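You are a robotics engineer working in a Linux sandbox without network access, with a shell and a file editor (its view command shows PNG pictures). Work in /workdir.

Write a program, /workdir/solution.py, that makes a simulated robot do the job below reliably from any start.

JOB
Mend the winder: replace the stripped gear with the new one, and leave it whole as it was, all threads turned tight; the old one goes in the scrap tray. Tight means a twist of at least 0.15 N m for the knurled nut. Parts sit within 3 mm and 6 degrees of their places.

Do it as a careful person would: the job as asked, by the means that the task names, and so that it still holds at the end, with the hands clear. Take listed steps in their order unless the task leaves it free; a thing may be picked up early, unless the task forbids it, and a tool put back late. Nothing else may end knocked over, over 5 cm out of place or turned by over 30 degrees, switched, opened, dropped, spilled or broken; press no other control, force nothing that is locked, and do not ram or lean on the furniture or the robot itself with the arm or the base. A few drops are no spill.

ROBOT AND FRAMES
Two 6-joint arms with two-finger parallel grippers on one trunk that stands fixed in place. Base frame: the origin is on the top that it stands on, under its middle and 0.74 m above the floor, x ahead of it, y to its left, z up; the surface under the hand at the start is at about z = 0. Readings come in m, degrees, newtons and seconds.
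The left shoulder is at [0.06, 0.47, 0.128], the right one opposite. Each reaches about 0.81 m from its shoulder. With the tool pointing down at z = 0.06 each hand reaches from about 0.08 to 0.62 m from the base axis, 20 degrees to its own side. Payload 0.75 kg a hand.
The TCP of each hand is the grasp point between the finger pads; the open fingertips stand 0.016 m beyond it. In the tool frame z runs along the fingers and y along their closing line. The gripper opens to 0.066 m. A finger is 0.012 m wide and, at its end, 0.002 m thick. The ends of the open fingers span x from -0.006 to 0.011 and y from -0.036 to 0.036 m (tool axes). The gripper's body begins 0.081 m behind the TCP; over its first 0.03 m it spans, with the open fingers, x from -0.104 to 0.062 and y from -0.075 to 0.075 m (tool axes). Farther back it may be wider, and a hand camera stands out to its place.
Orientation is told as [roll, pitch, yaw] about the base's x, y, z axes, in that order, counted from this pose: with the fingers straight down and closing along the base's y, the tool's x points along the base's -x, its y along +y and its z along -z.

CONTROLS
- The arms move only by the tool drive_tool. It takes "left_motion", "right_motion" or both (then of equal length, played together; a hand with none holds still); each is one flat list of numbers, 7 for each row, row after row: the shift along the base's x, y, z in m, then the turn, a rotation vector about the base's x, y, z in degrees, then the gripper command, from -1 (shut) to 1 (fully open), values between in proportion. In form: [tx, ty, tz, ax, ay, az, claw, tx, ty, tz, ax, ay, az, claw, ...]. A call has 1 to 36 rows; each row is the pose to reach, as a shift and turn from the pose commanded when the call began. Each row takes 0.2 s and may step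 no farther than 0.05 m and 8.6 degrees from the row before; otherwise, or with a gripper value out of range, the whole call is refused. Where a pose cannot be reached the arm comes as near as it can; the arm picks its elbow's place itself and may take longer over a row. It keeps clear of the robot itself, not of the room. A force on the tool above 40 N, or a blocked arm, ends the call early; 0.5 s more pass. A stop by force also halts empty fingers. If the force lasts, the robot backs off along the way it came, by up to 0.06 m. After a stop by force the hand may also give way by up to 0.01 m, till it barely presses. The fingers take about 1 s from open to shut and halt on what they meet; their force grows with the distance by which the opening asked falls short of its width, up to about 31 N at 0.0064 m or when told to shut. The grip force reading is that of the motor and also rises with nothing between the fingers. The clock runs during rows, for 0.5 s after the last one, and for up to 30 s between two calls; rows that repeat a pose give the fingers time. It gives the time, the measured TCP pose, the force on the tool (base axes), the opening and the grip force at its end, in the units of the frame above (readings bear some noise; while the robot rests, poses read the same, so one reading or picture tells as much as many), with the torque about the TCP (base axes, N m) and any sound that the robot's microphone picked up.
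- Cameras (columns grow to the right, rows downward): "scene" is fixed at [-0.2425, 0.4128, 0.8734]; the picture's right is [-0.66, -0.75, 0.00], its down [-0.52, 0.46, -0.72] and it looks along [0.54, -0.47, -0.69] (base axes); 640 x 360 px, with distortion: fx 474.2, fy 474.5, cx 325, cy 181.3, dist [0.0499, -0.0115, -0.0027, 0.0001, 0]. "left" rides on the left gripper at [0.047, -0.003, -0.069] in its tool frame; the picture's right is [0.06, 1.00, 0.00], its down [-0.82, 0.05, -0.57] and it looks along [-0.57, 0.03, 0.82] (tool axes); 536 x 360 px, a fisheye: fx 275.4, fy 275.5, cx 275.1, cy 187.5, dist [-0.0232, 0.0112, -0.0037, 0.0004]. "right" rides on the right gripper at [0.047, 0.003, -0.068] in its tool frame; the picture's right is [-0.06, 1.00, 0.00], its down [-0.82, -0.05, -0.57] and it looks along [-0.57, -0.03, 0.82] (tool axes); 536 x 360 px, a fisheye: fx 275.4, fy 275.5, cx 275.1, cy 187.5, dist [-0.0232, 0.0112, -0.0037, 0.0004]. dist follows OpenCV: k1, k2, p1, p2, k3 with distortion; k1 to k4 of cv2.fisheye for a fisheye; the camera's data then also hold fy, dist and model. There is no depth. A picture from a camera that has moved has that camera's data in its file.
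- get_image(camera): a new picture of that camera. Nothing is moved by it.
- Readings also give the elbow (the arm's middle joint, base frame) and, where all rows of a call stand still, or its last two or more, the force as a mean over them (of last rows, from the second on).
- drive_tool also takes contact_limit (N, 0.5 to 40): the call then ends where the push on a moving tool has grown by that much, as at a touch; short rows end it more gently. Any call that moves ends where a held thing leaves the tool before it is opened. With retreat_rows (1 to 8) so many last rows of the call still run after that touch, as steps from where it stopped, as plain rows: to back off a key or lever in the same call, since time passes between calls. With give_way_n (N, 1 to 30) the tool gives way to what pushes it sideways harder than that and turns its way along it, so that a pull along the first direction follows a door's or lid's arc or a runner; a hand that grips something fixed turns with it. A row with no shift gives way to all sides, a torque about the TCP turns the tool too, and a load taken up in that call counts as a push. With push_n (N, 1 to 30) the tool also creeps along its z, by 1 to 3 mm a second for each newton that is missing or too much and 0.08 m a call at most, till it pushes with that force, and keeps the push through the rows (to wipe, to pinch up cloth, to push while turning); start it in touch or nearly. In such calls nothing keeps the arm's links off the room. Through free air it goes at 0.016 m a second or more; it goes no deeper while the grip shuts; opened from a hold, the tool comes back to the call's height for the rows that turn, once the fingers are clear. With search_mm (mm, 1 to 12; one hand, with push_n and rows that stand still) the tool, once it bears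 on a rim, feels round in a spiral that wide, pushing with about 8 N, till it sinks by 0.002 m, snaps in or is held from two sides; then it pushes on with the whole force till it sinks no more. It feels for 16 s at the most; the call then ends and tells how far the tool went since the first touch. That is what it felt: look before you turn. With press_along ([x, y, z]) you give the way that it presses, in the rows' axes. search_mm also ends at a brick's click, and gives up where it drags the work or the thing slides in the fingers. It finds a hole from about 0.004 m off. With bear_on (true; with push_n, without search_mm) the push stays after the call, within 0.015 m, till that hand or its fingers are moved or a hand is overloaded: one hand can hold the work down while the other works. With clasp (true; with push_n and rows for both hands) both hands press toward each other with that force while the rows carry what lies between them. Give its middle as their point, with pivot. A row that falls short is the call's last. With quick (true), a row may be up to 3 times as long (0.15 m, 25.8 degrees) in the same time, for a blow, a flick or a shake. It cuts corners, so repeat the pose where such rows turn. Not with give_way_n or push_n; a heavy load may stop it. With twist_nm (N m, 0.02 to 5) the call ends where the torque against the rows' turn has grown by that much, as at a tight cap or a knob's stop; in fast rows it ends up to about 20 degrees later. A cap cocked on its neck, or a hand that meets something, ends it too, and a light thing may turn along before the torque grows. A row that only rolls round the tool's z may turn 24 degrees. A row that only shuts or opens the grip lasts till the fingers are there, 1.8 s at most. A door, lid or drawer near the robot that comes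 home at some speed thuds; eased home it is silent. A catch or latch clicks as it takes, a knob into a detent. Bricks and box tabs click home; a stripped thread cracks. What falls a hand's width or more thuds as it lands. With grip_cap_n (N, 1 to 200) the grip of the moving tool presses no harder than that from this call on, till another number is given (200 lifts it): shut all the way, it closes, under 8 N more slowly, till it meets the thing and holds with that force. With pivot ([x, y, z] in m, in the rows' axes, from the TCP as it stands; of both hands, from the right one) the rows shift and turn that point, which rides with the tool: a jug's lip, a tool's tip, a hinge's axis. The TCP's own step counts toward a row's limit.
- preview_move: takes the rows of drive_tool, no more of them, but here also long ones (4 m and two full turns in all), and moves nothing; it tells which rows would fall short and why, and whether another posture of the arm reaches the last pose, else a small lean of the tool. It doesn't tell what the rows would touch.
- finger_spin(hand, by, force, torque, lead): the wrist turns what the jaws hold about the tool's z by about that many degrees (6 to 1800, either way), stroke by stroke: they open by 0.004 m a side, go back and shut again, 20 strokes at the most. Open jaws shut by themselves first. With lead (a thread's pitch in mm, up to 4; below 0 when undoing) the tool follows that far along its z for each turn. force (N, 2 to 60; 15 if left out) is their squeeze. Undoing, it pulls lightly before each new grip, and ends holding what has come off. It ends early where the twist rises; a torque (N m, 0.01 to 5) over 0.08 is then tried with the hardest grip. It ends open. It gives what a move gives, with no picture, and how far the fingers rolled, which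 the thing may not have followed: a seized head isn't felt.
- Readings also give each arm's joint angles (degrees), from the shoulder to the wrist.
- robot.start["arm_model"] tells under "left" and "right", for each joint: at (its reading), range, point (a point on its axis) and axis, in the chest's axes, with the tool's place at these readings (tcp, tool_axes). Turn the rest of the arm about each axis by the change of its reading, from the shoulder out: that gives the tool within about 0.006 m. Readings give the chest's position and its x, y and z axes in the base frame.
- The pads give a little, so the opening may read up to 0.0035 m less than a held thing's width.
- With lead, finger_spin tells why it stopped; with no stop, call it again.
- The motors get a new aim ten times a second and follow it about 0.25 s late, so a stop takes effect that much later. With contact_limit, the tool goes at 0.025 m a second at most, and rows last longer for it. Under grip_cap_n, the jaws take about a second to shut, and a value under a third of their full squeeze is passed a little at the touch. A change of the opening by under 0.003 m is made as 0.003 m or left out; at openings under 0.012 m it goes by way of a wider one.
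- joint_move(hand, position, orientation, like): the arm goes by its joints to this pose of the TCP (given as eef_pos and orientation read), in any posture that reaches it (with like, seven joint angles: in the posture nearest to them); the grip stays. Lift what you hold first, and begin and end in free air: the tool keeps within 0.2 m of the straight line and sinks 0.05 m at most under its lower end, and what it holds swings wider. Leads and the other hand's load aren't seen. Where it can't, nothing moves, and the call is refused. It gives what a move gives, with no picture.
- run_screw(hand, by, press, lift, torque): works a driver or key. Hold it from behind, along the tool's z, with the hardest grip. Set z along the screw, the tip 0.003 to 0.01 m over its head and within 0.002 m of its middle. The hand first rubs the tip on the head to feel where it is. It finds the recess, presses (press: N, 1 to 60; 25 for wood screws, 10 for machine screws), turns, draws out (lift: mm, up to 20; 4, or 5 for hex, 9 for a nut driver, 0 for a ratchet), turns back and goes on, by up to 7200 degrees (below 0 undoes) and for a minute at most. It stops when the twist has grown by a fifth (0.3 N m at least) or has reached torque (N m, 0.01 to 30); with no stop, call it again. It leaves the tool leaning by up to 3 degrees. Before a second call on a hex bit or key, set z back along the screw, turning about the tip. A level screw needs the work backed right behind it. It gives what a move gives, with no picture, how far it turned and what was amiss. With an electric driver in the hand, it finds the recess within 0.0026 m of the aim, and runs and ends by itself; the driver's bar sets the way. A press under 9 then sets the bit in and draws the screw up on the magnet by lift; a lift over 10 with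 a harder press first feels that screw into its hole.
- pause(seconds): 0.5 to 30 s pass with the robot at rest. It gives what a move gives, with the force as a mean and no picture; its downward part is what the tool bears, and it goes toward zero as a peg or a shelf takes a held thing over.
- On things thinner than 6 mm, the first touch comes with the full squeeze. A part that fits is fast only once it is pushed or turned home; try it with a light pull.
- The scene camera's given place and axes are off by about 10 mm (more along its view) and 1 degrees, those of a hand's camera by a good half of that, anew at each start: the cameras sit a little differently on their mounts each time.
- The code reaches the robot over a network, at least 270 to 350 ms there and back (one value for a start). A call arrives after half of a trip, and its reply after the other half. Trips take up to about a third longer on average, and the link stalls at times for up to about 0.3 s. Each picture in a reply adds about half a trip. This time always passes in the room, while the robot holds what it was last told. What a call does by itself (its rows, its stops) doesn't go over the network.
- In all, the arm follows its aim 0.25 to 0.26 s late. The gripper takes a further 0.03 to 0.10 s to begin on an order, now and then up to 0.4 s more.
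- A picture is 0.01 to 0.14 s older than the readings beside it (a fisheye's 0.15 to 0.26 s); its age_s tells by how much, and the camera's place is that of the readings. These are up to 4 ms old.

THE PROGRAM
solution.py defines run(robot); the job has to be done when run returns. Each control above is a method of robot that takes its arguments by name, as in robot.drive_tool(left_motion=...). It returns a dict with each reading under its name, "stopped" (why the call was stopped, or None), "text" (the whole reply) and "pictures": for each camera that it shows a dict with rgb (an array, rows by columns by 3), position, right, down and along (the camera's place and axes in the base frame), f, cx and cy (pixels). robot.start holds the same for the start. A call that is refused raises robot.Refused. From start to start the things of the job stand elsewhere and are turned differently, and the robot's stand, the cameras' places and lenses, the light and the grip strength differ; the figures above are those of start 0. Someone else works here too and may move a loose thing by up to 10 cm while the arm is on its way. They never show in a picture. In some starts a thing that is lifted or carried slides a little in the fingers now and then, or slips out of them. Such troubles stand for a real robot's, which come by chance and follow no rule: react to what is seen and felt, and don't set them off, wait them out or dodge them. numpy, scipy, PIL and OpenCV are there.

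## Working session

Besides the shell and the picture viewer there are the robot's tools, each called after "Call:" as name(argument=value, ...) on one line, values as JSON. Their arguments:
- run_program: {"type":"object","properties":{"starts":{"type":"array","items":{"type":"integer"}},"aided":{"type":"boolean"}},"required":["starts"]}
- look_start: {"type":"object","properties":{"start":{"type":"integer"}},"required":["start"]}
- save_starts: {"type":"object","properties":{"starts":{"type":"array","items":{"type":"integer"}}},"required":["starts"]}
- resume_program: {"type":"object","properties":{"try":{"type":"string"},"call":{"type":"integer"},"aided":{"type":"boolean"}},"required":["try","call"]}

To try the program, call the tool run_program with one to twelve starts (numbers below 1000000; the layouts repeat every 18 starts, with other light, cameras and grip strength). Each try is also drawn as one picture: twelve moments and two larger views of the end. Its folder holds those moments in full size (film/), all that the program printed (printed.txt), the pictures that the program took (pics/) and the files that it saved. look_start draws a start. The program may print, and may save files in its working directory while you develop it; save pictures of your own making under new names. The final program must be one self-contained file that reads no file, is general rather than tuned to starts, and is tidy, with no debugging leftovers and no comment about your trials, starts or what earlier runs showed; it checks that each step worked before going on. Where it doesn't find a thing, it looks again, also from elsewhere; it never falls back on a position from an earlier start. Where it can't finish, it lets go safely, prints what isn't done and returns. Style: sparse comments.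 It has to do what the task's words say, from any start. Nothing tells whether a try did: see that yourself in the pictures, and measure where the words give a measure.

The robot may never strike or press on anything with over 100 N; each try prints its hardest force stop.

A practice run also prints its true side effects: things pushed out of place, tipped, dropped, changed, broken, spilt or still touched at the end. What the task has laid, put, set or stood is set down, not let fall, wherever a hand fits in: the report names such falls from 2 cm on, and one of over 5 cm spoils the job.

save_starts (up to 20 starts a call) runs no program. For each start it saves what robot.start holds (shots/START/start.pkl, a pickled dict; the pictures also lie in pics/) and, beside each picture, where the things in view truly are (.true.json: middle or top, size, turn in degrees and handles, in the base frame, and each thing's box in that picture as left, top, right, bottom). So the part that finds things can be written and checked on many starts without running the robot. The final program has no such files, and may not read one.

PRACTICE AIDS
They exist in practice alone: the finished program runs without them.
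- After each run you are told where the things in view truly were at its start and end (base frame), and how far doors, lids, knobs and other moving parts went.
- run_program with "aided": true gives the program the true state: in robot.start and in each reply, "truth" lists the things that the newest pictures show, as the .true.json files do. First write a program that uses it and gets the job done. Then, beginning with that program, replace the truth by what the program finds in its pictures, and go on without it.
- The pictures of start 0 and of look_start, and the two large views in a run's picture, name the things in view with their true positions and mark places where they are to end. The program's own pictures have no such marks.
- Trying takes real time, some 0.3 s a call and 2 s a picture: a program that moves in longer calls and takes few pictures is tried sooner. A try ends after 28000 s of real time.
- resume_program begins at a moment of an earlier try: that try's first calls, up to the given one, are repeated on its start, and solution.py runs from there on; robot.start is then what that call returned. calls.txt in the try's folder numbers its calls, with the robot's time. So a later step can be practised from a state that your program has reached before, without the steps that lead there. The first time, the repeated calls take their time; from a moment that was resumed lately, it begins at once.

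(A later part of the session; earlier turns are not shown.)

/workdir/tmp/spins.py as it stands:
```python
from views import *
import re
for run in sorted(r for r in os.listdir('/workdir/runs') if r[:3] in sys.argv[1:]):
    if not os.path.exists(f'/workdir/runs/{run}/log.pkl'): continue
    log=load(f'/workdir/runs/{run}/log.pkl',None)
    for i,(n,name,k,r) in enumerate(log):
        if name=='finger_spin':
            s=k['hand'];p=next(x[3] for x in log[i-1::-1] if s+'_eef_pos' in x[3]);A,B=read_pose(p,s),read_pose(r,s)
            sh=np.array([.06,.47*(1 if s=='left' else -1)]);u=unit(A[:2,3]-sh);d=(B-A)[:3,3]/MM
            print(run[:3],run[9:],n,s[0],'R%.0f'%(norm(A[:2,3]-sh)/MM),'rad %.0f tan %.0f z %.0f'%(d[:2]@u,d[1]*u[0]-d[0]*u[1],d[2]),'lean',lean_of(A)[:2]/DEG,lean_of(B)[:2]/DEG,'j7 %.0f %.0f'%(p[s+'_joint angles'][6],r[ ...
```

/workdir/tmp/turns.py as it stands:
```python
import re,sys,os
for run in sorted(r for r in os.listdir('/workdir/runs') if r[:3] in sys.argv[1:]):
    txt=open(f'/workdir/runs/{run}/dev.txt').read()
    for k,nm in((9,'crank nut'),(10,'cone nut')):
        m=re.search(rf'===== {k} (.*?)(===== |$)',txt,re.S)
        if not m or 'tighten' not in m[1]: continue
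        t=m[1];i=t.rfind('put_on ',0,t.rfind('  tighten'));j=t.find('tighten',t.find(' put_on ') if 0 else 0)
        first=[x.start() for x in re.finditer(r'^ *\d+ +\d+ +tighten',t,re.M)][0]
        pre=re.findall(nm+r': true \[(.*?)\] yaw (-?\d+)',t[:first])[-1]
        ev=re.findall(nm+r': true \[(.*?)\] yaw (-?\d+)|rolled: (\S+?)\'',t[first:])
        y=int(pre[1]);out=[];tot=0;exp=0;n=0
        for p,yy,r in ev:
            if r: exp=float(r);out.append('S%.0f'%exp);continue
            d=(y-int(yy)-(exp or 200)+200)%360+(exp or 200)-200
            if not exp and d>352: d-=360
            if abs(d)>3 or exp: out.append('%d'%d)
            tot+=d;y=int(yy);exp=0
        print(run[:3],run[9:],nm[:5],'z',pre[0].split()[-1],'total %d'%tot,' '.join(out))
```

Call:
run_program(starts=[72,73,74,75,76,77,78,80,81,83,93,97], aided=true)

```text
start 72: the program ran to its end; ended at 794 s after 349 calls; force stops 0; side effects: none; picture: runs/020_start72/film.png
truly, at the start (base frame, m): yarn winder middle [0.251, -0.088, 0.058], turned -58.0 degrees; crank gear middle [0.222, -0.042, 0.048], turned -58.0 degrees; new gear middle [0.31, 0.138, 0.017], turned -93.0 degrees; gear cover middle [0.243, -0.076, 0.055], turned -58.0 degrees; knurled nut middle [0.224, 0.018, 0.056], turned -58.0 degrees; knurled nut middle [0.263, -0.171, 0.056], turned -58.0 degrees; winder crank middle [0.21, -0.022, 0.089], turned -58.0 degrees; winding cone middle [0.273, -0.123, 0.103], turned -58.0 degrees; scrap tray inside top [0.279, -0.348, 0.004], turned -71.0 degrees; scrap tray middle [0.279, -0.348, 0.018], turned -71.0 degrees; yellow plug middle [0.222, -0.553, 0.006], turned -130.0 degrees; yellow plug middle [0.222, -0.581, 0.006], turned 109.0 degrees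; yellow plug lead middle [0.354, -0.567, 0.002]; white plug middle [0.222, -0.601, 0.006], turned 129.0 degrees; winder leaflet middle [0.557, 0.187, 0.133], turned -84.0 degrees
truly, at the end (base frame, m): yarn winder middle [0.25, -0.088, 0.058], turned -59.0 degrees; crank gear middle [0.221, -0.042, 0.048], turned -59.0 degrees; spindle gear middle [0.271, -0.124, 0.044], turned -58.0 degrees; gear cover middle [0.242, -0.076, 0.055], turned -59.0 degrees; knurled nut middle [0.223, 0.019, 0.056], turned -90.0 degrees; knurled nut middle [0.261, -0.171, 0.056], turned -162.0 degrees; winder crank middle [0.209, -0.022, 0.089], turned -59.0 degrees; winding cone middle [0.271, -0.124, 0.103], turned -72.0 degrees; stripped gear middle [0.281, -0.347, 0.017], turned -163.0 degrees; scrap tray inside top [0.28, -0.348, 0.004], turned -71.0 degrees; scrap tray middle [0.28, -0.348, 0.018], turned -71.0 degrees; yellow plug middle [0.222, -0.553, 0.006], turned -130.0 degrees; yellow plug lead middle [0.354, -0.567, 0.002]; yellow plug middle [0.222, -0.581, 0.006], turned 109.0 degrees; white plug middle [0.222, -0.601, 0.006], turned 129.0 degrees; white plug lead middle [0.354, -0.615, 0.002]
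The winder is mended.

start 73: the program ran to its end; ended at 827 s after 364 calls; force stops 0; side effects: none; picture: runs/020_start73/film.png
truly, at the start (base frame, m): yarn winder middle [0.241, -0.017, 0.058], turned -87.0 degrees; new gear middle [0.269, 0.234, 0.017], turned -120.0 degrees; gear cover middle [0.241, -0.002, 0.055], turned -87.0 degrees; knurled nut middle [0.269, 0.09, 0.056], turned -87.0 degrees; knurled nut middle [0.213, -0.095, 0.056], turned -87.0 degrees; winder crank middle [0.237, 0.061, 0.089], turned -87.0 degrees; winding cone middle [0.244, -0.058, 0.103], turned -87.0 degrees; scrap tray inside top [0.26, -0.335, 0.004], turned -109.0 degrees; scrap tray middle [0.26, -0.335, 0.018], turned -109.0 degrees; winder leaflet middle [0.589, 0.272, 0.133], turned -83.0 degrees; yellow plug middle [0.222, -0.503, 0.006], turned -130.0 degrees; yellow plug lead middle [0.354, -0.517, 0.002]; blue spares tray middle [0.269, 0.234, 0.007], turned -120.0 degrees; yellow plug middle [0.222, -0.531, 0.006], turned 109.0 degrees; white plug middle [0.222, -0.551, 0.006], turned 129.0 degrees; yellow plug middle [0.494, -0.503, 0.006], turned -130.0 degrees
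truly, at the end (base frame, m): yarn winder middle [0.237, -0.014, 0.058], turned -85.0 degrees; spindle gear middle [0.241, -0.055, 0.044], turned -85.0 degrees; gear cover middle [0.236, 0.002, 0.055], turned -85.0 degrees; knurled nut middle [0.26, 0.094, 0.056], turned -167.0 degrees; knurled nut middle [0.211, -0.094, 0.056], turned -131.0 degrees; winder crank middle [0.23, 0.063, 0.089], turned -85.0 degrees; winding cone middle [0.241, -0.055, 0.103], turned -130.0 degrees; stripped gear middle [0.258, -0.339, 0.017], turned -146.0 degrees; scrap tray inside top [0.26, -0.335, 0.004], turned -109.0 degrees; yellow plug middle [0.222, -0.503, 0.006], turned -130.0 degrees; scrap tray middle [0.26, -0.335, 0.018], turned -109.0 degrees; yellow plug lead middle [0.354, -0.517, 0.002]; yellow plug middle [0.222, -0.531, 0.006], turned 109.0 degrees; white plug middle [0.222, -0.551, 0.006], turned 129.0 degrees; white plug lead middle [0.354, -0.565, 0.002]; white plug middle [0.222, -0.579, 0.006], turned 104.0 degrees
The winder is mended.

start 74: the program ran to its end; ended at 872 s after 384 calls; force stops 0; side effects: none; picture: runs/020_start74/film.png
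truly, at the start (base frame, m): yarn winder middle [0.25, -0.076, 0.058], turned -61.0 degrees; crank gear middle [0.223, -0.028, 0.048], turned -61.0 degrees; new gear middle [0.269, 0.159, 0.017], turned -89.0 degrees; gear cover middle [0.243, -0.063, 0.055], turned -61.0 degrees; knurled nut middle [0.228, 0.031, 0.056], turned -61.0 degrees; knurled nut middle [0.259, -0.16, 0.056], turned -61.0 degrees; winder crank middle [0.213, -0.009, 0.089], turned -61.0 degrees; winding cone middle [0.27, -0.112, 0.103], turned -61.0 degrees; scrap tray inside top [0.277, -0.337, 0.004], turned -102.0 degrees; scrap tray middle [0.277, -0.337, 0.018], turned -102.0 degrees; yellow plug lead middle [0.354, -0.567, 0.002]; yellow plug middle [0.494, -0.553, 0.006], turned -130.0 degrees; yellow plug middle [0.494, -0.581, 0.006], turned 109.0 degrees; white plug lead middle [0.354, -0.615, 0.002]; yellow plug middle [0.222, -0.553, 0.006], turned -130.0 degrees; white plug middle [0.494, -0.601, 0.006], turned 129.0 degrees
truly, at the end (base frame, m): yarn winder middle [0.248, -0.077, 0.058], turned -60.0 degrees; crank gear middle [0.221, -0.029, 0.048], turned -61.0 degrees; spindle gear middle [0.268, -0.113, 0.044], turned -61.0 degrees; new gear middle [0.249, -0.079, 0.031], turned -76.0 degrees; gear cover middle [0.241, -0.063, 0.055], turned -60.0 degrees; knurled nut middle [0.225, 0.031, 0.056], turned -17.0 degrees; knurled nut middle [0.257, -0.16, 0.056], turned 63.0 degrees; winder crank middle [0.209, -0.01, 0.089], turned -60.0 degrees; winding cone middle [0.268, -0.113, 0.103], turned -75.0 degrees; stripped gear middle [0.275, -0.342, 0.017], turned -131.0 degrees; scrap tray inside top [0.277, -0.337, 0.004], turned -102.0 degrees; scrap tray middle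 [0.277, -0.337, 0.018], turned -102.0 degrees; yellow plug middle [0.222, -0.553, 0.006], turned -130.0 degrees; yellow plug lead middle [0.354, -0.567, 0.002]; yellow plug middle [0.222, -0.581, 0.006], turned 109.0 degrees; white plug middle [0.222, -0.601, 0.006], turned 129.0 degrees
Setback: the right hand fell short.
Setback: the right hand fell short.
Setback: the right hand fell short.
Setback: the right hand fell short.
Setback: the right hand fell short.
The winder is mended.

start 75: the program ran to its end; ended at 827 s after 367 calls; force stops 0; side effects: none; picture: runs/020_start75/film.png
truly, at the start (base frame, m): yarn winder middle [0.333, -0.104, 0.058], turned -64.0 degrees; crank gear middle [0.309, -0.054, 0.048], turned -64.0 degrees; new gear middle [0.315, 0.205, 0.017], turned -113.0 degrees; gear cover middle [0.327, -0.09, 0.055], turned -64.0 degrees; knurled nut middle [0.318, 0.005, 0.056], turned -64.0 degrees; knurled nut middle [0.337, -0.188, 0.056], turned -64.0 degrees; winder crank middle [0.3, -0.034, 0.089], turned -64.0 degrees; winding cone middle [0.351, -0.141, 0.103], turned -64.0 degrees; scrap tray inside top [0.268, -0.376, 0.004], turned -78.0 degrees; scrap tray middle [0.268, -0.376, 0.018], turned -78.0 degrees; yellow plug middle [0.494, -0.553, 0.006], turned -130.0 degrees; yellow plug lead middle [0.354, -0.567, 0.002]; yellow plug middle [0.494, -0.581, 0.006], turned 109.0 degrees; winder leaflet middle [0.6, 0.275, 0.133], turned -86.0 degrees; white plug middle [0.494, -0.601, 0.006], turned 129.0 degrees; teal t-shirt middle [0.619, -0.313, 0.03], its own corners (two of the hem, then the upper outer ends) [[0.627, -0.351, 0.004], [0.572, -0.338, 0.001], [0.615, -0.25, 0.001], [0.685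, -0.375, 0.001]], the middle of its top edge [0.661, -0.315, 0.003], 20% lying open
truly, at the end (base frame, m): yarn winder middle [0.328, -0.11, 0.058], turned -64.0 degrees; crank gear middle [0.304, -0.06, 0.048], turned -64.0 degrees; new gear middle [0.33, -0.112, 0.031], turned -162.0 degrees; gear cover middle [0.323, -0.097, 0.055], turned -64.0 degrees; knurled nut middle [0.312, -0.001, 0.056], turned 121.0 degrees; knurled nut middle [0.333, -0.193, 0.056], turned 165.0 degrees; winder crank middle [0.295, -0.04, 0.089], turned -66.0 degrees; winding cone middle [0.347, -0.147, 0.103], turned -34.0 degrees; stripped gear middle [0.267, -0.377, 0.017], turned -147.0 degrees; scrap tray inside top [0.268, -0.376, 0.004], turned -78.0 degrees; scrap tray middle [0.268, -0.376, 0.018], turned -78.0 degrees; yellow plug middle [0.222, -0.553, 0.006], turned -130.0 degrees; yellow plug lead middle [0.354, -0.567, 0.002]; yellow plug middle [0.222, -0.581, 0.006], turned 109.0 degrees; white plug middle [0.222, -0.601, 0.006], turned 129.0 degrees; white plug lead middle [0.354, -0.615, 0.002]
Setback: stopped in row 18 (left hand): the held thing left the tool; the commanded pose is now the measured one.
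The winder is mended.

start 76: the program ran to its end; ended at 885 s after 390 calls; force stops 0; side effects: none; picture: runs/020_start76/film.png
truly, at the start (base frame, m): yarn winder middle [0.253, -0.11, 0.058], turned -120.0 degrees; crank gear middle [0.281, -0.063, 0.048], turned -120.0 degrees; new gear middle [0.268, 0.206, 0.017], turned -65.0 degrees; gear cover middle [0.26, -0.098, 0.055], turned -120.0 degrees; knurled nut middle [0.334, -0.037, 0.056], turned -120.0 degrees; knurled nut middle [0.185, -0.16, 0.056], turned -120.0 degrees; winder crank middle [0.292, -0.044, 0.089], turned -120.0 degrees; winding cone middle [0.232, -0.146, 0.103], turned -120.0 degrees; scrap tray inside top [0.291, -0.38, 0.004], turned -128.0 degrees; scrap tray middle [0.291, -0.38, 0.018], turned -128.0 degrees; blue spares tray middle [0.268, 0.206, 0.007], turned -65.0 degrees; yellow plug middle [0.222, -0.553, 0.006], turned -130.0 degrees; yellow plug lead middle [0.354, -0.567, 0.002]
truly, at the end (base frame, m): yarn winder middle [0.253, -0.113, 0.058], turned -120.0 degrees; crank gear middle [0.28, -0.065, 0.048], turned -120.0 degrees; spindle gear middle [0.232, -0.149, 0.044], turned -120.0 degrees; new gear middle [0.251, -0.116, 0.031], turned -136.0 degrees; gear cover middle [0.26, -0.1, 0.055], turned -119.0 degrees; knurled nut middle [0.333, -0.038, 0.056], turned -36.0 degrees; knurled nut middle [0.186, -0.164, 0.056], turned 174.0 degrees; winder crank middle [0.291, -0.046, 0.089], turned -120.0 degrees; winding cone middle [0.232, -0.149, 0.103], turned 28.0 degrees; stripped gear middle [0.29, -0.381, 0.017], turned 163.0 degrees; scrap tray inside top [0.291, -0.38, 0.004], turned -128.0 degrees; scrap tray middle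 [0.291, -0.38, 0.018], turned -128.0 degrees; yellow plug middle [0.222, -0.553, 0.006], turned -130.0 degrees; yellow plug lead middle [0.354, -0.567, 0.002]; yellow plug middle [0.222, -0.581, 0.006], turned 109.0 degrees; white plug middle [0.222, -0.601, 0.006], turned 129.0 degrees
Setback: stopped in row 6 (right hand): the held thing left the tool; the commanded pose is now the measured one.
The winder is mended.

start 77: the program ran to its end; ended at 833 s after 350 calls; force stops 0; side effects: none; picture: runs/020_start77/film.png
truly, at the start (base frame, m): yarn winder middle [0.194, -0.085, 0.058], turned -125.0 degrees; crank gear middle [0.226, -0.04, 0.048], turned -125.0 degrees; new gear middle [0.31, 0.157, 0.017], turned -119.0 degrees; gear cover middle [0.203, -0.073, 0.055], turned -125.0 degrees; knurled nut middle [0.282, -0.018, 0.056], turned -125.0 degrees; knurled nut middle [0.123, -0.129, 0.056], turned -125.0 degrees; winder crank middle [0.239, -0.022, 0.089], turned -125.0 degrees; winding cone middle [0.17, -0.119, 0.103], turned -125.0 degrees; scrap tray inside top [0.276, -0.35, 0.004], turned -73.0 degrees; scrap tray middle [0.276, -0.35, 0.018], turned -73.0 degrees; yellow plug lead middle [0.354, -0.567, 0.002]; yellow plug middle [0.222, -0.553, 0.006], turned -130.0 degrees; yellow plug middle [0.494, -0.553, 0.006], turned -130.0 degrees; yellow plug middle [0.222, -0.581, 0.006], turned 109.0 degrees; white plug lead middle [0.354, -0.615, 0.002]; white plug middle [0.222, -0.601, 0.006], turned 129.0 degrees
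truly, at the end (base frame, m): yarn winder middle [0.195, -0.097, 0.058], turned -126.0 degrees; crank gear middle [0.228, -0.053, 0.048], turned -126.0 degrees; spindle gear middle [0.171, -0.13, 0.044], turned -126.0 degrees; new gear middle [0.194, -0.099, 0.031], turned -160.0 degrees; gear cover middle [0.204, -0.085, 0.055], turned -126.0 degrees; knurled nut middle [0.284, -0.032, 0.056], turned -33.0 degrees; knurled nut middle [0.123, -0.14, 0.056], turned 151.0 degrees; winder crank middle [0.241, -0.034, 0.089], turned -126.0 degrees; winding cone middle [0.171, -0.13, 0.103], turned -81.0 degrees; stripped gear middle [0.275, -0.35, 0.017], turned -149.0 degrees; scrap tray inside top [0.276, -0.349, 0.004], turned -73.0 degrees; scrap tray middle [0.276, -0.349, 0.018], turned -73.0 degrees; yellow plug middle [0.222, -0.553, 0.006], turned -130.0 degrees; yellow plug lead middle [0.354, -0.567, 0.002]; yellow plug middle [0.222, -0.581, 0.006], turned 109.0 degrees; white plug middle [0.222, -0.601, 0.006], turned 129.0 degrees
The winder is mended.

start 78: the program ran to its end; ended at 874 s after 384 calls; force stops 0; side effects: none; picture: runs/020_start78/film.png
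truly, at the start (base frame, m): yarn winder middle [0.31, -0.09, 0.058], turned -90.0 degrees; new gear middle [0.264, 0.181, 0.017], turned -66.0 degrees; gear cover middle [0.31, -0.075, 0.055], turned -90.0 degrees; knurled nut middle [0.344, 0.015, 0.056], turned -90.0 degrees; knurled nut middle [0.277, -0.167, 0.056], turned -90.0 degrees; winder crank middle [0.311, -0.013, 0.089], turned -90.0 degrees; winding cone middle [0.31, -0.131, 0.103], turned -90.0 degrees; scrap tray inside top [0.28, -0.382, 0.004], turned -89.0 degrees; scrap tray middle [0.28, -0.382, 0.018], turned -89.0 degrees; yellow plug lead middle [0.354, -0.567, 0.002]; yellow plug middle [0.494, -0.553, 0.006], turned -130.0 degrees; teal t-shirt middle [0.619, -0.313, 0.03], its own corners (two of the hem, then the upper outer ends) [[0.627, -0.351, 0.004], [0.572, -0.338, 0.001], [0.615, -0.25, 0.001], [0.685, -0.375, 0.001]], the middle of its top edge [0.661, -0.315, 0.003], 20% lying open; yellow plug middle [0.222, -0.553, 0.006], turned -130.0 degrees; yellow plug middle [0.494, -0.581, 0.006], turned 109.0 degrees; white plug lead middle [0.354, -0.615, 0.002]; white plug middle [0.494, -0.601, 0.006], turned 129.0 degrees
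truly, at the end (base frame, m): yarn winder middle [0.305, -0.087, 0.058], turned -88.0 degrees; crank gear middle [0.304, -0.032, 0.048], turned -87.0 degrees; gear cover middle [0.305, -0.072, 0.055], turned -88.0 degrees; knurled nut middle [0.335, 0.019, 0.056], turned -132.0 degrees; knurled nut middle [0.275, -0.165, 0.056], turned 50.0 degrees; winder crank middle [0.303, -0.009, 0.089], turned -88.0 degrees; winding cone middle [0.307, -0.128, 0.103], turned -72.0 degrees; stripped gear middle [0.277, -0.382, 0.017], turned -164.0 degrees; scrap tray inside top [0.28, -0.382, 0.004], turned -89.0 degrees; scrap tray middle [0.28, -0.382, 0.018], turned -89.0 degrees; yellow plug middle [0.222, -0.553, 0.006], turned -130.0 degrees; yellow plug lead middle [0.354, -0.567, 0.002]; yellow plug middle [0.222, -0.581, 0.006], turned 109.0 degrees; white plug middle [0.222, -0.601, 0.006], turned 129.0 degrees; white plug lead middle [0.354, -0.615, 0.002]; white plug middle [0.222, -0.629, 0.006], turned 104.0 degrees
The winder is mended.

start 80: the program ran to its end; ended at 792 s after 348 calls; force stops 0; side effects: none; picture: runs/020_start80/film.png
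truly, at the start (base frame, m): yarn winder middle [0.16, -0.075, 0.058], turned -76.0 degrees; crank gear middle [0.147, -0.022, 0.048], turned -76.0 degrees; new gear middle [0.243, 0.162, 0.017], turned -102.0 degrees; gear cover middle [0.156, -0.061, 0.055], turned -76.0 degrees; knurled nut middle [0.167, 0.035, 0.056], turned -76.0 degrees; knurled nut middle [0.146, -0.158, 0.056], turned -76.0 degrees; winder crank middle [0.141, 0.0, 0.089], turned -76.0 degrees; winding cone middle [0.169, -0.115, 0.103], turned -76.0 degrees; scrap tray inside top [0.243, -0.338, 0.004], turned -95.0 degrees; scrap tray middle [0.243, -0.338, 0.018], turned -95.0 degrees; yellow plug lead middle [0.304, -0.567, 0.002]; yellow plug middle [0.172, -0.553, 0.006], turned -130.0 degrees; white plug lead middle [0.304, -0.615, 0.002]; yellow plug middle [0.444, -0.553, 0.006], turned -130.0 degrees; yellow plug middle [0.172, -0.581, 0.006], turned 109.0 degrees; white plug middle [0.172, -0.601, 0.006], turned 129.0 degrees
truly, at the end (base frame, m): yarn winder middle [0.16, -0.079, 0.058], turned -77.0 degrees; crank gear middle [0.147, -0.025, 0.048], turned -77.0 degrees; new gear middle [0.16, -0.082, 0.031], turned -77.0 degrees; gear cover middle [0.156, -0.063, 0.055], turned -77.0 degrees; knurled nut middle [0.168, 0.031, 0.056], turned -96.0 degrees; knurled nut middle [0.145, -0.162, 0.056], turned -89.0 degrees; winder crank middle [0.142, -0.003, 0.089], turned -77.0 degrees; winding cone middle [0.169, -0.119, 0.103], turned -106.0 degrees; stripped gear middle [0.243, -0.337, 0.017], turned -129.0 degrees; scrap tray inside top [0.244, -0.337, 0.004], turned -95.0 degrees; scrap tray middle [0.244, -0.337, 0.018], turned -95.0 degrees; yellow plug lead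 middle [0.304, -0.567, 0.002]; yellow plug middle [0.444, -0.553, 0.006], turned -130.0 degrees; yellow plug middle [0.172, -0.553, 0.006], turned -130.0 degrees; white plug lead middle [0.304, -0.615, 0.002]; yellow plug middle [0.444, -0.581, 0.006], turned 109.0 degrees
The winder is mended.

start 81: the program ran to its end; ended at 812 s after 363 calls; force stops 0; side effects: none; picture: runs/020_start81/film.png
truly, at the start (base frame, m): yarn winder middle [0.166, 0.007, 0.058], turned -87.0 degrees; crank gear middle [0.163, 0.062, 0.048], turned -87.0 degrees; new gear middle [0.293, 0.239, 0.017], turned -102.0 degrees; gear cover middle [0.165, 0.022, 0.055], turned -87.0 degrees; knurled nut middle [0.193, 0.114, 0.056], turned -87.0 degrees; knurled nut middle [0.137, -0.072, 0.056], turned -87.0 degrees; winder crank middle [0.162, 0.084, 0.089], turned -87.0 degrees; winding cone middle [0.168, -0.034, 0.103], turned -87.0 degrees; scrap tray inside top [0.282, -0.25, 0.004], turned -112.0 degrees; scrap tray middle [0.282, -0.25, 0.018], turned -112.0 degrees; blue spares tray middle [0.293, 0.239, 0.007], turned -102.0 degrees; yellow plug middle [0.222, -0.453, 0.006], turned -130.0 degrees; yellow plug lead middle [0.354, -0.467, 0.002]; teal t-shirt middle [0.619, -0.213, 0.03], its own corners (two of the hem, then the upper outer ends) [[0.627, -0.251, 0.004], [0.572, -0.238, 0.001], [0.615, -0.15, 0.001], [0.685, -0.275, 0.001]], the middle of its top edge [0.661, -0.215, 0.003], 20% lying open; yellow plug middle [0.222, -0.481, 0.006], turned 109.0 degrees; winder leaflet middle [0.566, 0.288, 0.133], turned -75.0 degrees
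truly, at the end (base frame, m): yarn winder middle [0.165, 0.009, 0.058], turned -86.0 degrees; crank gear middle [0.161, 0.063, 0.048], turned -86.0 degrees; spindle gear middle [0.168, -0.033, 0.044], turned -86.0 degrees; gear cover middle [0.164, 0.023, 0.055], turned -85.0 degrees; knurled nut middle [0.19, 0.116, 0.056], turned -19.0 degrees; knurled nut middle [0.137, -0.071, 0.056], turned 167.0 degrees; winder crank middle [0.159, 0.086, 0.089], turned -86.0 degrees; winding cone middle [0.168, -0.033, 0.103], turned -85.0 degrees; stripped gear middle [0.281, -0.25, 0.017], turned -131.0 degrees; scrap tray inside top [0.282, -0.249, 0.004], turned -112.0 degrees; yellow plug lead middle [0.354, -0.467, 0.002]; yellow plug middle [0.222, -0.453, 0.006], turned -130.0 degrees; yellow plug middle [0.222, -0.481, 0.006], turned 109.0 degrees; white plug middle [0.222, -0.501, 0.006], turned 129.0 degrees; white plug lead middle [0.354, -0.515, 0.002]; white plug middle [0.222, -0.529, 0.006], turned 104.0 degrees
The winder is mended.

start 83: the program ran to its end; ended at 781 s after 358 calls; force stops 0; side effects: none; picture: runs/020_start83/film.png
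truly, at the start (base frame, m): yarn winder middle [0.288, -0.068, 0.058], turned -95.0 degrees; crank gear middle [0.293, -0.013, 0.048], turned -95.0 degrees; new gear middle [0.266, 0.226, 0.017], turned -99.0 degrees; gear cover middle [0.29, -0.053, 0.055], turned -95.0 degrees; knurled nut middle [0.33, 0.034, 0.056], turned -95.0 degrees; knurled nut middle [0.249, -0.142, 0.056], turned -95.0 degrees; winder crank middle [0.295, 0.01, 0.089], turned -95.0 degrees; winding cone middle [0.285, -0.108, 0.103], turned -95.0 degrees; scrap tray inside top [0.278, -0.308, 0.004], turned -95.0 degrees; scrap tray middle [0.278, -0.308, 0.018], turned -95.0 degrees; yellow plug lead middle [0.354, -0.517, 0.002]; yellow plug middle [0.222, -0.503, 0.006], turned -130.0 degrees; yellow plug middle [0.222, -0.531, 0.006], turned 109.0 degrees; blue spares tray middle [0.266, 0.226, 0.007], turned -99.0 degrees; yellow plug middle [0.494, -0.503, 0.006], turned -130.0 degrees; white plug lead middle [0.354, -0.565, 0.002]
truly, at the end (base frame, m): yarn winder middle [0.282, -0.065, 0.058], turned -92.0 degrees; spindle gear middle [0.28, -0.106, 0.044], turned -91.0 degrees; gear cover middle [0.281, -0.051, 0.055], turned -92.0 degrees; knurled nut middle [0.318, 0.039, 0.056], turned -163.0 degrees; knurled nut middle [0.246, -0.141, 0.056], turned -152.0 degrees; winder crank middle [0.284, 0.012, 0.089], turned -92.0 degrees; winding cone middle [0.28, -0.106, 0.103], turned -46.0 degrees; stripped gear middle [0.277, -0.308, 0.017], turned -147.0 degrees; scrap tray inside top [0.278, -0.307, 0.004], turned -95.0 degrees; yellow plug middle [0.222, -0.503, 0.006], turned -130.0 degrees; yellow plug lead middle [0.354, -0.517, 0.002]; yellow plug middle [0.222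, -0.531, 0.006], turned 109.0 degrees; white plug middle [0.222, -0.551, 0.006], turned 129.0 degrees; scrap tray middle [0.278, -0.307, 0.018], turned -95.0 degrees; white plug lead middle [0.354, -0.565, 0.002]; white plug middle [0.222, -0.579, 0.006], turned 104.0 degrees
The winder is mended.

start 93: the program ran to its end; ended at 850 s after 362 calls; force stops 0; side effects: none; picture: runs/020_start93/film.png
truly, at the start (base frame, m): yarn winder middle [0.333, -0.104, 0.058], turned -64.0 degrees; crank gear middle [0.309, -0.054, 0.048], turned -64.0 degrees; new gear middle [0.315, 0.205, 0.017], turned -113.0 degrees; gear cover middle [0.327, -0.09, 0.055], turned -64.0 degrees; knurled nut middle [0.318, 0.005, 0.056], turned -64.0 degrees; knurled nut middle [0.337, -0.188, 0.056], turned -64.0 degrees; winder crank middle [0.3, -0.034, 0.089], turned -64.0 degrees; winding cone middle [0.351, -0.141, 0.103], turned -64.0 degrees; scrap tray inside top [0.268, -0.376, 0.004], turned -78.0 degrees; yellow plug middle [0.494, -0.553, 0.006], turned -130.0 degrees; scrap tray middle [0.268, -0.376, 0.018], turned -78.0 degrees; yellow plug lead middle [0.354, -0.567, 0.002]; yellow plug middle [0.494, -0.581, 0.006], turned 109.0 degrees; white plug middle [0.494, -0.601, 0.006], turned 129.0 degrees; white plug lead middle [0.354, -0.615, 0.002]; winder leaflet middle [0.6, 0.275, 0.133], turned -86.0 degrees
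truly, at the end (base frame, m): yarn winder middle [0.33, -0.105, 0.058], turned -63.0 degrees; crank gear middle [0.305, -0.056, 0.048], turned -63.0 degrees; spindle gear middle [0.349, -0.142, 0.044], turned -63.0 degrees; new gear middle [0.332, -0.108, 0.031], turned -129.0 degrees; gear cover middle [0.324, -0.092, 0.055], turned -63.0 degrees; knurled nut middle [0.313, 0.003, 0.056], turned 135.0 degrees; knurled nut middle [0.335, -0.189, 0.056], turned -149.0 degrees; winder crank middle [0.295, -0.036, 0.089], turned -64.0 degrees; winding cone middle [0.349, -0.142, 0.103], turned -32.0 degrees; stripped gear middle [0.267, -0.376, 0.017], turned -180.0 degrees; scrap tray inside top [0.268, -0.376, 0.004], turned -78.0 degrees; scrap tray middle [0.268, -0.376, 0.018], turned -78.0 degrees; yellow plug middle [0.222, -0.553, 0.006], turned -130.0 degrees; yellow plug lead middle [0.354, -0.567, 0.002]; yellow plug middle [0.222, -0.581, 0.006], turned 109.0 degrees; white plug middle [0.222, -0.601, 0.006], turned 129.0 degrees
The winder is mended.

start 97: the program ran to its end; ended at 1014 s after 416 calls; force stops 0; side effects: none; picture: runs/020_start97/film.png
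truly, at the start (base frame, m): yarn winder middle [0.351, -0.093, 0.058], turned -112.0 degrees; crank gear middle [0.372, -0.043, 0.048], turned -112.0 degrees; new gear middle [0.281, 0.178, 0.017], turned -94.0 degrees; gear cover middle [0.357, -0.08, 0.055], turned -112.0 degrees; knurled nut middle [0.422, -0.009, 0.056], turned -112.0 degrees; knurled nut middle [0.291, -0.152, 0.056], turned -112.0 degrees; winder crank middle [0.381, -0.022, 0.089], turned -112.0 degrees; winding cone middle [0.336, -0.131, 0.103], turned -112.0 degrees; scrap tray inside top [0.285, -0.334, 0.004], turned -75.0 degrees; scrap tray middle [0.285, -0.334, 0.018], turned -75.0 degrees; winder leaflet middle [0.564, 0.285, 0.133], turned -86.0 degrees; blue spares tray middle [0.281, 0.178, 0.007], turned -94.0 degrees; yellow plug middle [0.222, -0.553, 0.006], turned -130.0 degrees; yellow plug lead middle [0.354, -0.567, 0.002]
truly, at the end (base frame, m): yarn winder middle [0.351, -0.102, 0.058], turned -115.0 degrees; crank gear middle [0.375, -0.052, 0.048], turned -115.0 degrees; gear cover middle [0.358, -0.09, 0.055], turned -115.0 degrees; knurled nut middle [0.426, -0.021, 0.056], turned -123.0 degrees; knurled nut middle [0.289, -0.158, 0.056], turned 150.0 degrees; winder crank middle [0.384, -0.032, 0.089], turned -114.0 degrees; winding cone middle [0.334, -0.14, 0.103], turned -98.0 degrees; stripped gear middle [0.284, -0.335, 0.017], turned -131.0 degrees; scrap tray inside top [0.285, -0.334, 0.004], turned -75.0 degrees; scrap tray middle [0.285, -0.334, 0.018], turned -75.0 degrees; yellow plug middle [0.222, -0.553, 0.006], turned -130.0 degrees; yellow plug lead middle [0.354, -0.567, 0.002]; yellow plug middle [0.222, -0.581, 0.006], turned 109.0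 degrees; white plug middle [0.222, -0.601, 0.006], turned 129.0 degrees; white plug lead middle [0.354, -0.615, 0.002]; white plug middle [0.222, -0.629, 0.006], turned 104.0 degrees
Setback: the work has shifted.
Setback: the work has shifted.
The winder is mended.
```

```bash
cd /workdir; export PYTHONPATH=$PYTHONPATH:tmp; cp -r src tmp/src_020; cat tmp/ev.sh; grep -n "RAISED\|=====\|!!" runs/020_start74/dev.txt | cut -c1-260 | head -70
```

```text
# ev.sh RUN [from] [to]: the main events of a run
awk -v a=${2:-0} -v b=${3:-99999} 'BEGIN{on=0} /^ *[0-9]+ +[0-9]+ /{on=($1>=a && $1<=b)} on' /workdir/runs/$1/dev.txt | grep -vE "best \[|evidence|trial |choose_spot.*[0-9]/-?[0-9]+ ->|picture |  teeth|withdraw|RAISED in (take|park|put_on|find|discard|free_hands|survey)|search [lr]" | sed -E 's/ +/ /g; s/-> None //; s/\[ /[/g; s/look (left|right)( [a-z ]+)? -> \[[a-z ,]*\]/look\2/; s/the force on the tool changed by.*/contact/' | cut -c1-${4:-150}
1:   0     0  ===== 0 look over the table
56:  12    31  ===== 1 take off the cone
74:  20    52    !! drive_tool {} ['heard: pop'] 
90:  29    65  ===== 2 take off the crank
106:  36    77    !! drive_tool {} ['heard: pop'] 
122:  45    91  ===== 3 take off the cone nut
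193:  79   189  ===== 4 take off the crank nut
267: 117   299  ===== 5 take off the cover
300: 135   335  ===== 6 lay the old gear in the scrap tray
344: 153   366  ===== 7 fit the new gear
412: 186   415  ===== 8 fit the cover
460: 214   459  ===== 9 fit the crank nut
479: 220   471    !! drive_tool {} ["right hand out of reach, approached as far as the arm can: row 5 (row 5: the arm would meet the robot's body; short by 0.005 m and 0.0 degrees)"] 
480: 220   471    RAISED in take the right hand fell short
489: 226   480    !! drive_tool {} ["right hand out of reach, approached as far as the arm can: row 4 (row 4: the arm would meet the robot's body; short by 0.007 m and 0.0 degrees)"] 
490: 226   480    RAISED in take the right hand fell short
499: 233   495    !! drive_tool {} ["right hand out of reach, approached as far as the arm can: row 4 (row 4: the arm would meet the robot's body; short by 0.007 m and 0.0 degrees)"] 
500: 233   495    RAISED in take the right hand fell short
509: 239   508    !! drive_tool {} ["right hand out of reach, approached as far as the arm can: row 4 (row 4: the arm would meet the robot's body; short by 0.006 m and 0.0 degrees)"] 
510: 239   508    RAISED in take the right hand fell short
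519: 246   523    !! drive_tool {} ["right hand out of reach, approached as far as the arm can: row 4 (row 4: the arm would meet the robot's body; short by 0.007 m and 0.0 degrees)"] 
520: 246   523    RAISED in take the right hand fell short
590: 292   672        !! finger_spin {'hand': 'right', 'by': 720, 'force': 20, 'torque': 0.24, 'lead': 1} ['fingers rolled: 336.0', 'strokes: 5', 'stopped: the twist at the wrist rose to the torque asked for'] the twist at the wrist rose to the torque asked fo
596: 295   674  ===== 10 fit the cone nut
664: 335   797        !! finger_spin {'hand': 'right', 'by': 720, 'force': 20, 'torque': 0.24, 'lead': 1} ['fingers rolled: 363.0', 'strokes: 4', 'stopped: the twist at the wrist rose to the torque asked for'] the twist at the wrist rose to the torque asked fo
670: 338   800  ===== 11 fit the crank
702: 358   831      !! drive_tool {} ['heard: snap'] 
708: 362   836  ===== 12 fit the cone
736: 379   863      !! drive_tool {} ['heard: snap'] 
742: 383   868  ===== 13 clear the hands
```

```bash
cd /workdir; export PYTHONPATH=$PYTHONPATH:tmp; python tmp/spins.py 020 2>&1 | cut -c1-160; python tmp/turns.py 020 2>&1 | cut -c1-200; cat runs/020_start75/printed.txt; ls runs/020_start75 | grep -v "pkl\|jpg"
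```

```text
020 72 259 l R479 rad 4 tan -0 z 2 lean [-1.   0.4] [-0.8  0.5] j7 160 -8 gap 39 348.0 4 29s the twist at the wrist rose to the tor
020 72 302 r R360 rad -0 tan 0 z -5 lean [-0.9 -1.7] [-0.7 -2. ] j7 -159 -26 gap 39 311.0 4 30s the twist at the wrist rose to the tor
020 73 267 l R421 rad -4 tan 1 z -2 lean [1.3 1.5] [1.6 1.5] j7 160 -8 gap 39 316.0 4 29s the twist at the wrist rose to the tor
020 73 311 r R407 rad -2 tan -0 z -4 lean [1.1 1.4] [1.  1.4] j7 -160 8 gap 39 343.0 4 29s the twist at the wrist rose to the tor
020 74 292 r R526 rad 0 tan 1 z -3 lean [-1.8  1.9] [-1.6  1.5] j7 -159 8 gap 66 336.0 5 49s the twist at the wrist rose to the tor
020 74 335 r R364 rad -1 tan 0 z -1 lean [-1.4  0.8] [-1.4  0.9] j7 -159 23 gap 39 363.0 4 32s the twist at the wrist rose to the tor
020 75 277 r R539 rad -6 tan -1 z -7 lean [0.4 2.8] [-1.5  3.3] j7 -160 94 gap 66 261.0 3 31s the twist at the wrist rose to the tor
020 75 317 r R391 rad -3 tan -1 z -2 lean [1.2 1.1] [0.5 2.2] j7 -160 106 gap 58 261.0 3 27s the twist at the wrist rose to the tor
020 76 260 r R513 rad -1 tan -1 z -1 lean [1.3 0.3] [1.3 0.1] j7 -160 -4 gap 40 336.0 4 28s the twist at the wrist rose to the tor
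020 76 305 r R333 rad -1 tan -1 z -6 lean [1.1 0. ] [ 0.3 -0.1] j7 -159 28 gap 66 391.0 4 41s the twist at the wrist rose to the tor
020 77 257 r R500 rad 0 tan -14 z -7 lean [-0.1  1.4] [0.2 0.3] j7 -159 21 gap 59 327.0 6 54s the twist at the wrist rose to the tor
020 77 301 r R339 rad -4 tan -1 z -4 lean [0.3 0.6] [0.4 0.5] j7 -160 -24 gap 38 316.0 4 29s the twist at the wrist rose to the tor
020 78 289 l R533 rad -4 tan -4 z -6 lean [-0.1 -1.9] [ 0.9 -1.6] j7 159 22 gap 59 310.0 4 34s the twist at the wrist rose to the tor
020 78 334 r R375 rad -5 tan -0 z -1 lean [-1.3 -1.1] [-2.4 -0.3] j7 -159 -10 gap 39 316.0 4 30s the twist at the wrist rose to the tor
020 80 256 r R522 rad -3 tan -4 z -0 lean [ 1.2 -0.9] [ 0.3 -0.2] j7 -160 93 gap 66 261.0 3 37s the twist at the wrist rose to the tor
020 80 301 r R326 rad -3 tan 0 z -4 lean [ 2.2 -1.4] [ 1.8 -1.3] j7 -161 14 gap 38 355.0 4 30s the twist at the wrist rose to the tor
020 81 259 l R376 rad -1 tan -3 z -5 lean [-1.8  2.8] [-2.  3.] j7 160 24 gap 39 316.0 4 30s the twist at the wrist rose to the tor
020 81 311 r R411 rad -2 tan -1 z -4 lean [1.8 1.4] [1.3 1. ] j7 -160 2 gap 38 336.0 4 29s the twist at the wrist rose to the tor
020 83 264 l R496 rad 1 tan -0 z -1 lean [0.8 2.2] [0.2 2.2] j7 160 -123 gap 39 270.0 3 18s the twist at the wrist rose to the tor
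020 83 310 r R382 rad 1 tan 4 z 0 lean [-0.2 -1.1] [ 0.5 -1.6] j7 -160 -42 gap 39 356.0 4 31s the twist at the wrist rose to the tor
020 93 263 r R538 rad 8 tan 9 z 2 lean [-0.8  4.3] [-0.1  3.6] j7 -160 137 gap 39 434.0 5 45s the twist at the wrist rose to the tor
020 93 307 r R392 rad 3 tan -2 z -2 lean [0.1 1.5] [-0.9  1.3] j7 -160 33 gap 59 414.0 4 35s the twist at the wrist rose to the tor
020 97 277 r R583 rad 4 tan 2 z -7 lean [ 1.1 -0.9] [ 1.5 -1. ] j7 -160 157 gap 25 554.0 7 53s the arm has no room for the strokes
Traceback (most recent call last):
  File "/workdir/tmp/spins.py", line 10, in <module>
    print(run[:3],run[9:],n,s[0],'R%.0f'%(norm(A[:2,3]-sh)/MM),'rad %.0f tan %.0f z %.0f'%(d[:2]@u,d[1]*u[0]-d[0]*u[1],d[2]),'lean',lean_of(A)[:2]/DEG,lean_of(B
                                                                                                                                                                
TypeError: 'NoneType' object is not subscriptable
020 72 crank z 62. total 2179 323 321 317 321 321 314 S348 262
020 72 cone  z 62. total 2191 317 326 321 313 325 320 S311 269
020 73 crank z 62. total 2198 317 321 318 319 320 318 S316 285
020 73 cone  z 62. total 2184 320 319 319 320 319 319 S343 268
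020 74 crank z 62. total 2176 317 322 320 315 322 318 S336 262
020 74 cone  z 62. total 2177 317 321 318 319 320 314 S363 268
020 75 crank z 62. total 2175 316 322 321 313 324 320 S261 259
020 75 cone  z 62. total 2178 315 320 317 320 319 318 S261 269
020 76 crank z 62. total 2197 322 318 319 323 320 318 S336 277
020 76 cone  z 62. total 2192 315 322 317 320 318 318 S391 282
020 77 crank z 62. total 2195 320 319 319 320 318 320 S327 279
020 77 cone  z 62. total 2196 316 319 319 319 320 319 S316 284
020 78 crank z 62. total 2183 318 316 319 317 320 319 S310 274
020 78 cone  z 62. total 2177 316 321 321 317 322 320 S316 260
020 80 crank z 63. total 2173 314 321 319 318 320 317 S261 264
020 80 cone  z 62. total 2193 314 321 320 316 321 316 S355 285
020 81 crank z 62. total 2181 319 319 321 317 320 319 S316 266
020 81 cone  z 62. total 2179 315 320 320 316 320 319 S336 269
020 83 crank z 62. total 2199 320 321 317 320 320 318 S270 283
020 83 cone  z 62. total 2178 316 320 319 317 319 318 S356 268
020 93 crank z 63. total 2193 311 324 321 315 324 320 S434 278
020 93 cone  z 62. total 2181 319 317 321 320 316 321 S414 268
020 97 crank z 62. total 2553 308 326 324 335 S554 557 S720 703 S68 2
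020 97 cone  z 62. total 2180 319 321 317 320 320 314 S351 269
Setback: stopped in row 18 (left hand): the held thing left the tool; the commanded pose is now the measured one.
The winder is mended.
calls.txt
dev.txt
film
film.png
pics
printed.txt
solution.py
```

```bash
cd /workdir; export PYTHONPATH=$PYTHONPATH:tmp; sh tmp/ev.sh 020_start74 45 78 170 | tail -8; echo; sh tmp/ev.sh 020_start74 100 117 170 | tail -12; echo;  sh tmp/ev.sh 020_start74 214 262 170
```

```text
 70 169 park right cone nut
 70 169 choose_spot right cover [9.9 0. 24. ]/90 -> [0.4089,[455. -220. 0.]/-105] tilt 0
 70 169 choose_spot right cone nut [0.1 -0.6 20.3]/-79 [] -> [0.2647,[155. -280. 0.]/30] tilt 0
 72 180 travel right [155.4 -280.5 35.3]/-49 hand [156.2 -280.6 35.1]/-49 lean 0.8 j7 115 Fz -0.1 gap 24.7
 73 180 look cone nut cone nut 0.87
 cone nut: true [128.5 -189. 21. ] yaw 156 tilt 1 | err [1.8 0.6 0. ] yaw -65.3 tilt 0.2
 75 184 lower right [155.5 -280.6 19.1]/-49 0.005134 7 7 -> False hand [155.9 -280.8 19.3]/-49 lean 0.6 j7 115 Fz 19.2 gap 24.7
 77 187 jaws 0.0427 hand [156. -280.8 19.2]/-49 lean 0.7 j7 115 Fz 0.3 gap 42.7

 111 292 travel left [154.2 95.6 34.3]/154 hand [155. 95.8 34.4]/154 lean 0.6 j7 133 Fz 0.7 gap 24.3
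 112 292 look crank nut winder 0.83 crank nut 0.89
 crank nut: true [-197.1 -2.8 22. ] yaw 82 tilt 0 | err [-1.2 0. 0.7] yaw -21.3 tilt 0.1
 113 295 lower left [154.3 95.5 18.5]/154 0.004518 7 7 -> False hand [155.1 97.2 20.3]/154 lean 0.7 j7 133 Fz 9.2 gap 24.3
 115 297 jaws 0.0423 hand [154.7 97.5 20.4]/154 lean 0.7 j7 133 Fz -0.3 gap 42.3
 117 299 look crank nut winder 0.82 crank nut 0.98
 crank nut: true [-196.6 -1.9 7. ] yaw 81 tilt 0 | err [-1.6 -0.5 0.2] yaw -20.9 tilt 0.0
 117 299 ===== 5 take off the cover
 117 299 take cover None
 117 299 choose_spot left cover [9.9 0. 24. ]/90 -> [0.4077,[425. 140. 0.]/-90] tilt 0
 117 299 choose_spot right cover [9.9 0. 24. ]/90 -> [0.4105,[455. -220. 0.]/-105] tilt 0
 117 299 choose_grip cover None -> [right,,[9.9 0. 24. ]/90,False] lean 0

 214 459 look cover winder 0.93 cover 0.97
 cover: true [-14.8 0.2 55. ] yaw 0 tilt 0 | err [-0.4 0.2 -0. ] yaw 0.1 tilt 0.1
 214 459 ===== 9 fit the crank nut
 214 459 take crank nut [232.3 33.3 49. ]/-60
 214 459 choose_grip crank nut [232.3 33.3 49. ]/-60 -> [right,,[0. 0. 20.]/80,True] lean 0
 216 464 travel right [155.6 97.2 48.1]/80 0.0414 hand [155.3 96.7 44.6]/81 lean 0.4 j7 3 Fz -0.3 gap 41.3
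 217 464 look crank nut winder 0.93 crank nut 0.00 / winder 0.93 (3)
 crank nut: true [-201.7 -89.5 7. ] yaw 91 tilt 0 | err [2.9 85.6 0.2] yaw -30.4 tilt 0.0
 217 464 look crank nut winder 0.94 crank nut 0.57
 crank nut: true [-201.7 -89.5 7. ] yaw 91 tilt 0 | err [0. 3.3 -0.6] yaw -30.3 tilt 0.2
 217 464 -> True true [-201.7 -89.5 7. ] yaw 91 tilt 0 | err [0. 3.3 -0.6] yaw -30.3 tilt 0.2
 217 464 choose_grip crank nut [232.3 33.3 49. ]/-60 -> [right,,[0. 0. 20.]/118,True] lean 0
 218 469 travel right [82.8 60.2 47.4]/118 0.0414 hand [84.1 59.9 48.7]/118 lean 0.4 j7 -28 Fz -0.9 gap 41.3
 219 469 look crank nut winder 1.00 crank nut 0.98
 crank nut: true [-201.7 -89.5 7. ] yaw 91 tilt 0 | err [-2. 2.8 -0.6] yaw -30.3 tilt 0.3
 220 471 !! drive_tool {} ["right hand out of reach, approached as far as the arm can: row 5 (row 5: the arm would meet the robot's body; short by 0.005 m and 0.0 degrees
 220 471 free_hands 
 222 473 jaws 0.0413 hand [82.9 61.7 26.3]/117 lean 0.5 j7 -27 Fz 5.7 gap 41.3
 223 475 take crank nut [233.6 35. 49. ]/-61
 223 475 choose_grip crank nut [233.6 35. 49. ]/-61 -> [right,,[0. 0. 20.]/133,True] lean 0
 224 478 travel right [81.5 61.6 47.4]/133 0.0414 hand [78.2 58.3 34.8]/132 lean 1.0 j7 -41 Fz 0.7 gap 41.3
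 225 478 look crank nut crank nut 1.00
 crank nut: true [-201.7 -89.5 7. ] yaw 91 tilt 0 | err [-1.7 2.8 -0.5] yaw -30.3 tilt 0.4
 226 480 !! drive_tool {} ["right hand out of reach, approached as far as the arm can: row 4 (row 4: the arm would meet the robot's body; short by 0.007 m and 0.0 degrees
 226 480 free_hands 
 228 482 jaws 0.0413 hand [80.2 60. 25.6]/133 lean 0.5 j7 -42 Fz 4.0 gap 41.3
 229 484 take crank nut [233.5 35. 49. ]/-61
 229 484 choose_grip crank nut [233.5 35. 49. ]/-61 -> [right,,[0. 0. 20.]/-47,True] lean 0
 231 492 travel right [81.6 61.4 47.5]/-47 0.0414 hand [85.9 59. 37.4]/-47 lean 1.5 j7 138 Fz -0.5 gap 41.3
 232 492 look crank nut winder 0.52 crank nut 0.94 (6)
 crank nut: true [-201.7 -89.5 7. ] yaw 91 tilt 0 | err [-1.7 2. -0.2] yaw -31.7 tilt 0.6
 233 495 !! drive_tool {} ["right hand out of reach, approached as far as the arm can: row 4 (row 4: the arm would meet the robot's body; short by 0.007 m and 0.0 degrees
 233 495 free_hands 
 235 498 jaws 0.0413 hand [81.3 56.7 26.4]/-47 lean 0.6 j7 137 Fz 5.0 gap 41.3
 236 500 take crank nut [234.8 35.8 49. ]/-59
 236 500 choose_grip crank nut [234.8 35.8 49. ]/-59 -> [right,,[0. 0. 20.]/118,True] lean 0
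 237 506 travel right [81.7 58. 47.9]/118 0.0414 hand [79.6 53.5 37.4]/118 lean 1.0 j7 -27 Fz -0.5 gap 41.3
 238 506 look crank nut winder 1.00 crank nut 0.97
 crank nut: true [-201.7 -89.5 7. ] yaw 91 tilt 0 | err [-2.1 -3.3 -0.4] yaw -30.2 tilt 0.6
 239 508 !! drive_tool {} ["right hand out of reach, approached as far as the arm can: row 4 (row 4: the arm would meet the robot's body; short by 0.006 m and 0.0 degrees
 239 508 free_hands 
 241 511 jaws 0.0413 hand [79.6 60.6 26.2]/118 lean 0.9 j7 -27 Fz 4.2 gap 41.3
 242 512 take crank nut [237.7 36.1 49. ]/-61
 242 512 choose_grip crank nut [237.7 36.1 49. ]/-61 -> [right,,[0. 0. 20.]/-62,True] lean 0
 244 520 travel right [80.6 60. 47.7]/-62 0.0414 hand [83.6 57.1 37. ]/-62 lean 1.3 j7 152 Fz -0.1 gap 41.3
 245 520 look crank nut winder 0.49 crank nut 0.87 / crank nut 0.88 (7)
 crank nut: true [-201.7 -89.5 7. ] yaw 91 tilt 0 | err [-0.2 -3.5 -0.4] yaw -30.2 tilt 0.6
 246 523 !! drive_tool {} ["right hand out of reach, approached as far as the arm can: row 4 (row 4: the arm would meet the robot's body; short by 0.007 m and 0.0 degrees
 246 523 free_hands 
 248 526 jaws 0.0413 hand [81.7 58.1 26.3]/-62 lean 0.6 j7 153 Fz 5.0 gap 41.3
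 249 527 take crank nut [237.7 36.3 49. ]/-61
 249 527 choose_grip crank nut [237.7 36.3 49. ]/-61 -> [right,,[0. 0. 20.]/103,True] lean 0
 250 534 travel right [81.3 58.3 47.7]/103 0.0414 hand [77.6 55. 38.2]/102 lean 1.1 j7 -11 Fz -0.3 gap 41.3
 251 534 look crank nut winder 0.60 crank nut 0.92 / winder 0.61 crank nut 0.92 (6)
 crank nut: true [-201.7 -89.5 7. ] yaw 91 tilt 0 | err [-1.8 -0.6 0.2] yaw -29.7 tilt 0.7
 253 538 look crank nut winder 0.72 crank nut 0.92 (6)
 crank nut: true [-201.7 -89.5 7. ] yaw 91 tilt 0 | err [-2.7 0.1 0.3] yaw -29.8 tilt 0.6
 254 540 align [81.3 60.6 20.4]/103 -> 0.001784 miss [-0.6 -0.3 -0.1]
 255 542 jaws 0 hand [80.6 61. 20.6]/102 lean 1.6 j7 -13 Fz -0.1 gap 24.3
 256 542 look crank nut winder 0.61 crank nut 0.91 (6)
 crank nut: true [-201.7 -89.5 7. ] yaw 91 tilt 0 | err [-1.2 -2.5 1.2] yaw -28.5 tilt 0.9
 258 544 look crank nut winder 0.75 crank nut 0.87
 crank nut: true [-202.1 -90.3 22. ] yaw 90 tilt 0 | err [-1.3 -2.7 3.1] yaw -28.4 tilt 1.1
 258 544 put_on right crank nut
 259 548 travel right [237.2 34.8 95. ]/70 hand [237.4 32.7 94.8]/70 lean 0.7 j7 3 Fz -1.0 gap 24.3
 260 548 look crank nut winder 0.91 crank nut 0.96
 crank nut: true [-102. 32.5 78. ] yaw 59 tilt 1 | err [-0.9 -1.4 0.5] yaw -29.5 tilt 0.6
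 262 550 look crank nut winder 0.90 crank nut 0.96
 crank nut: true [-105.5 34.5 68. ] yaw 59 tilt 0 | err [-1.1 -1.5 1.1] yaw -29.0 tilt 0.6
```

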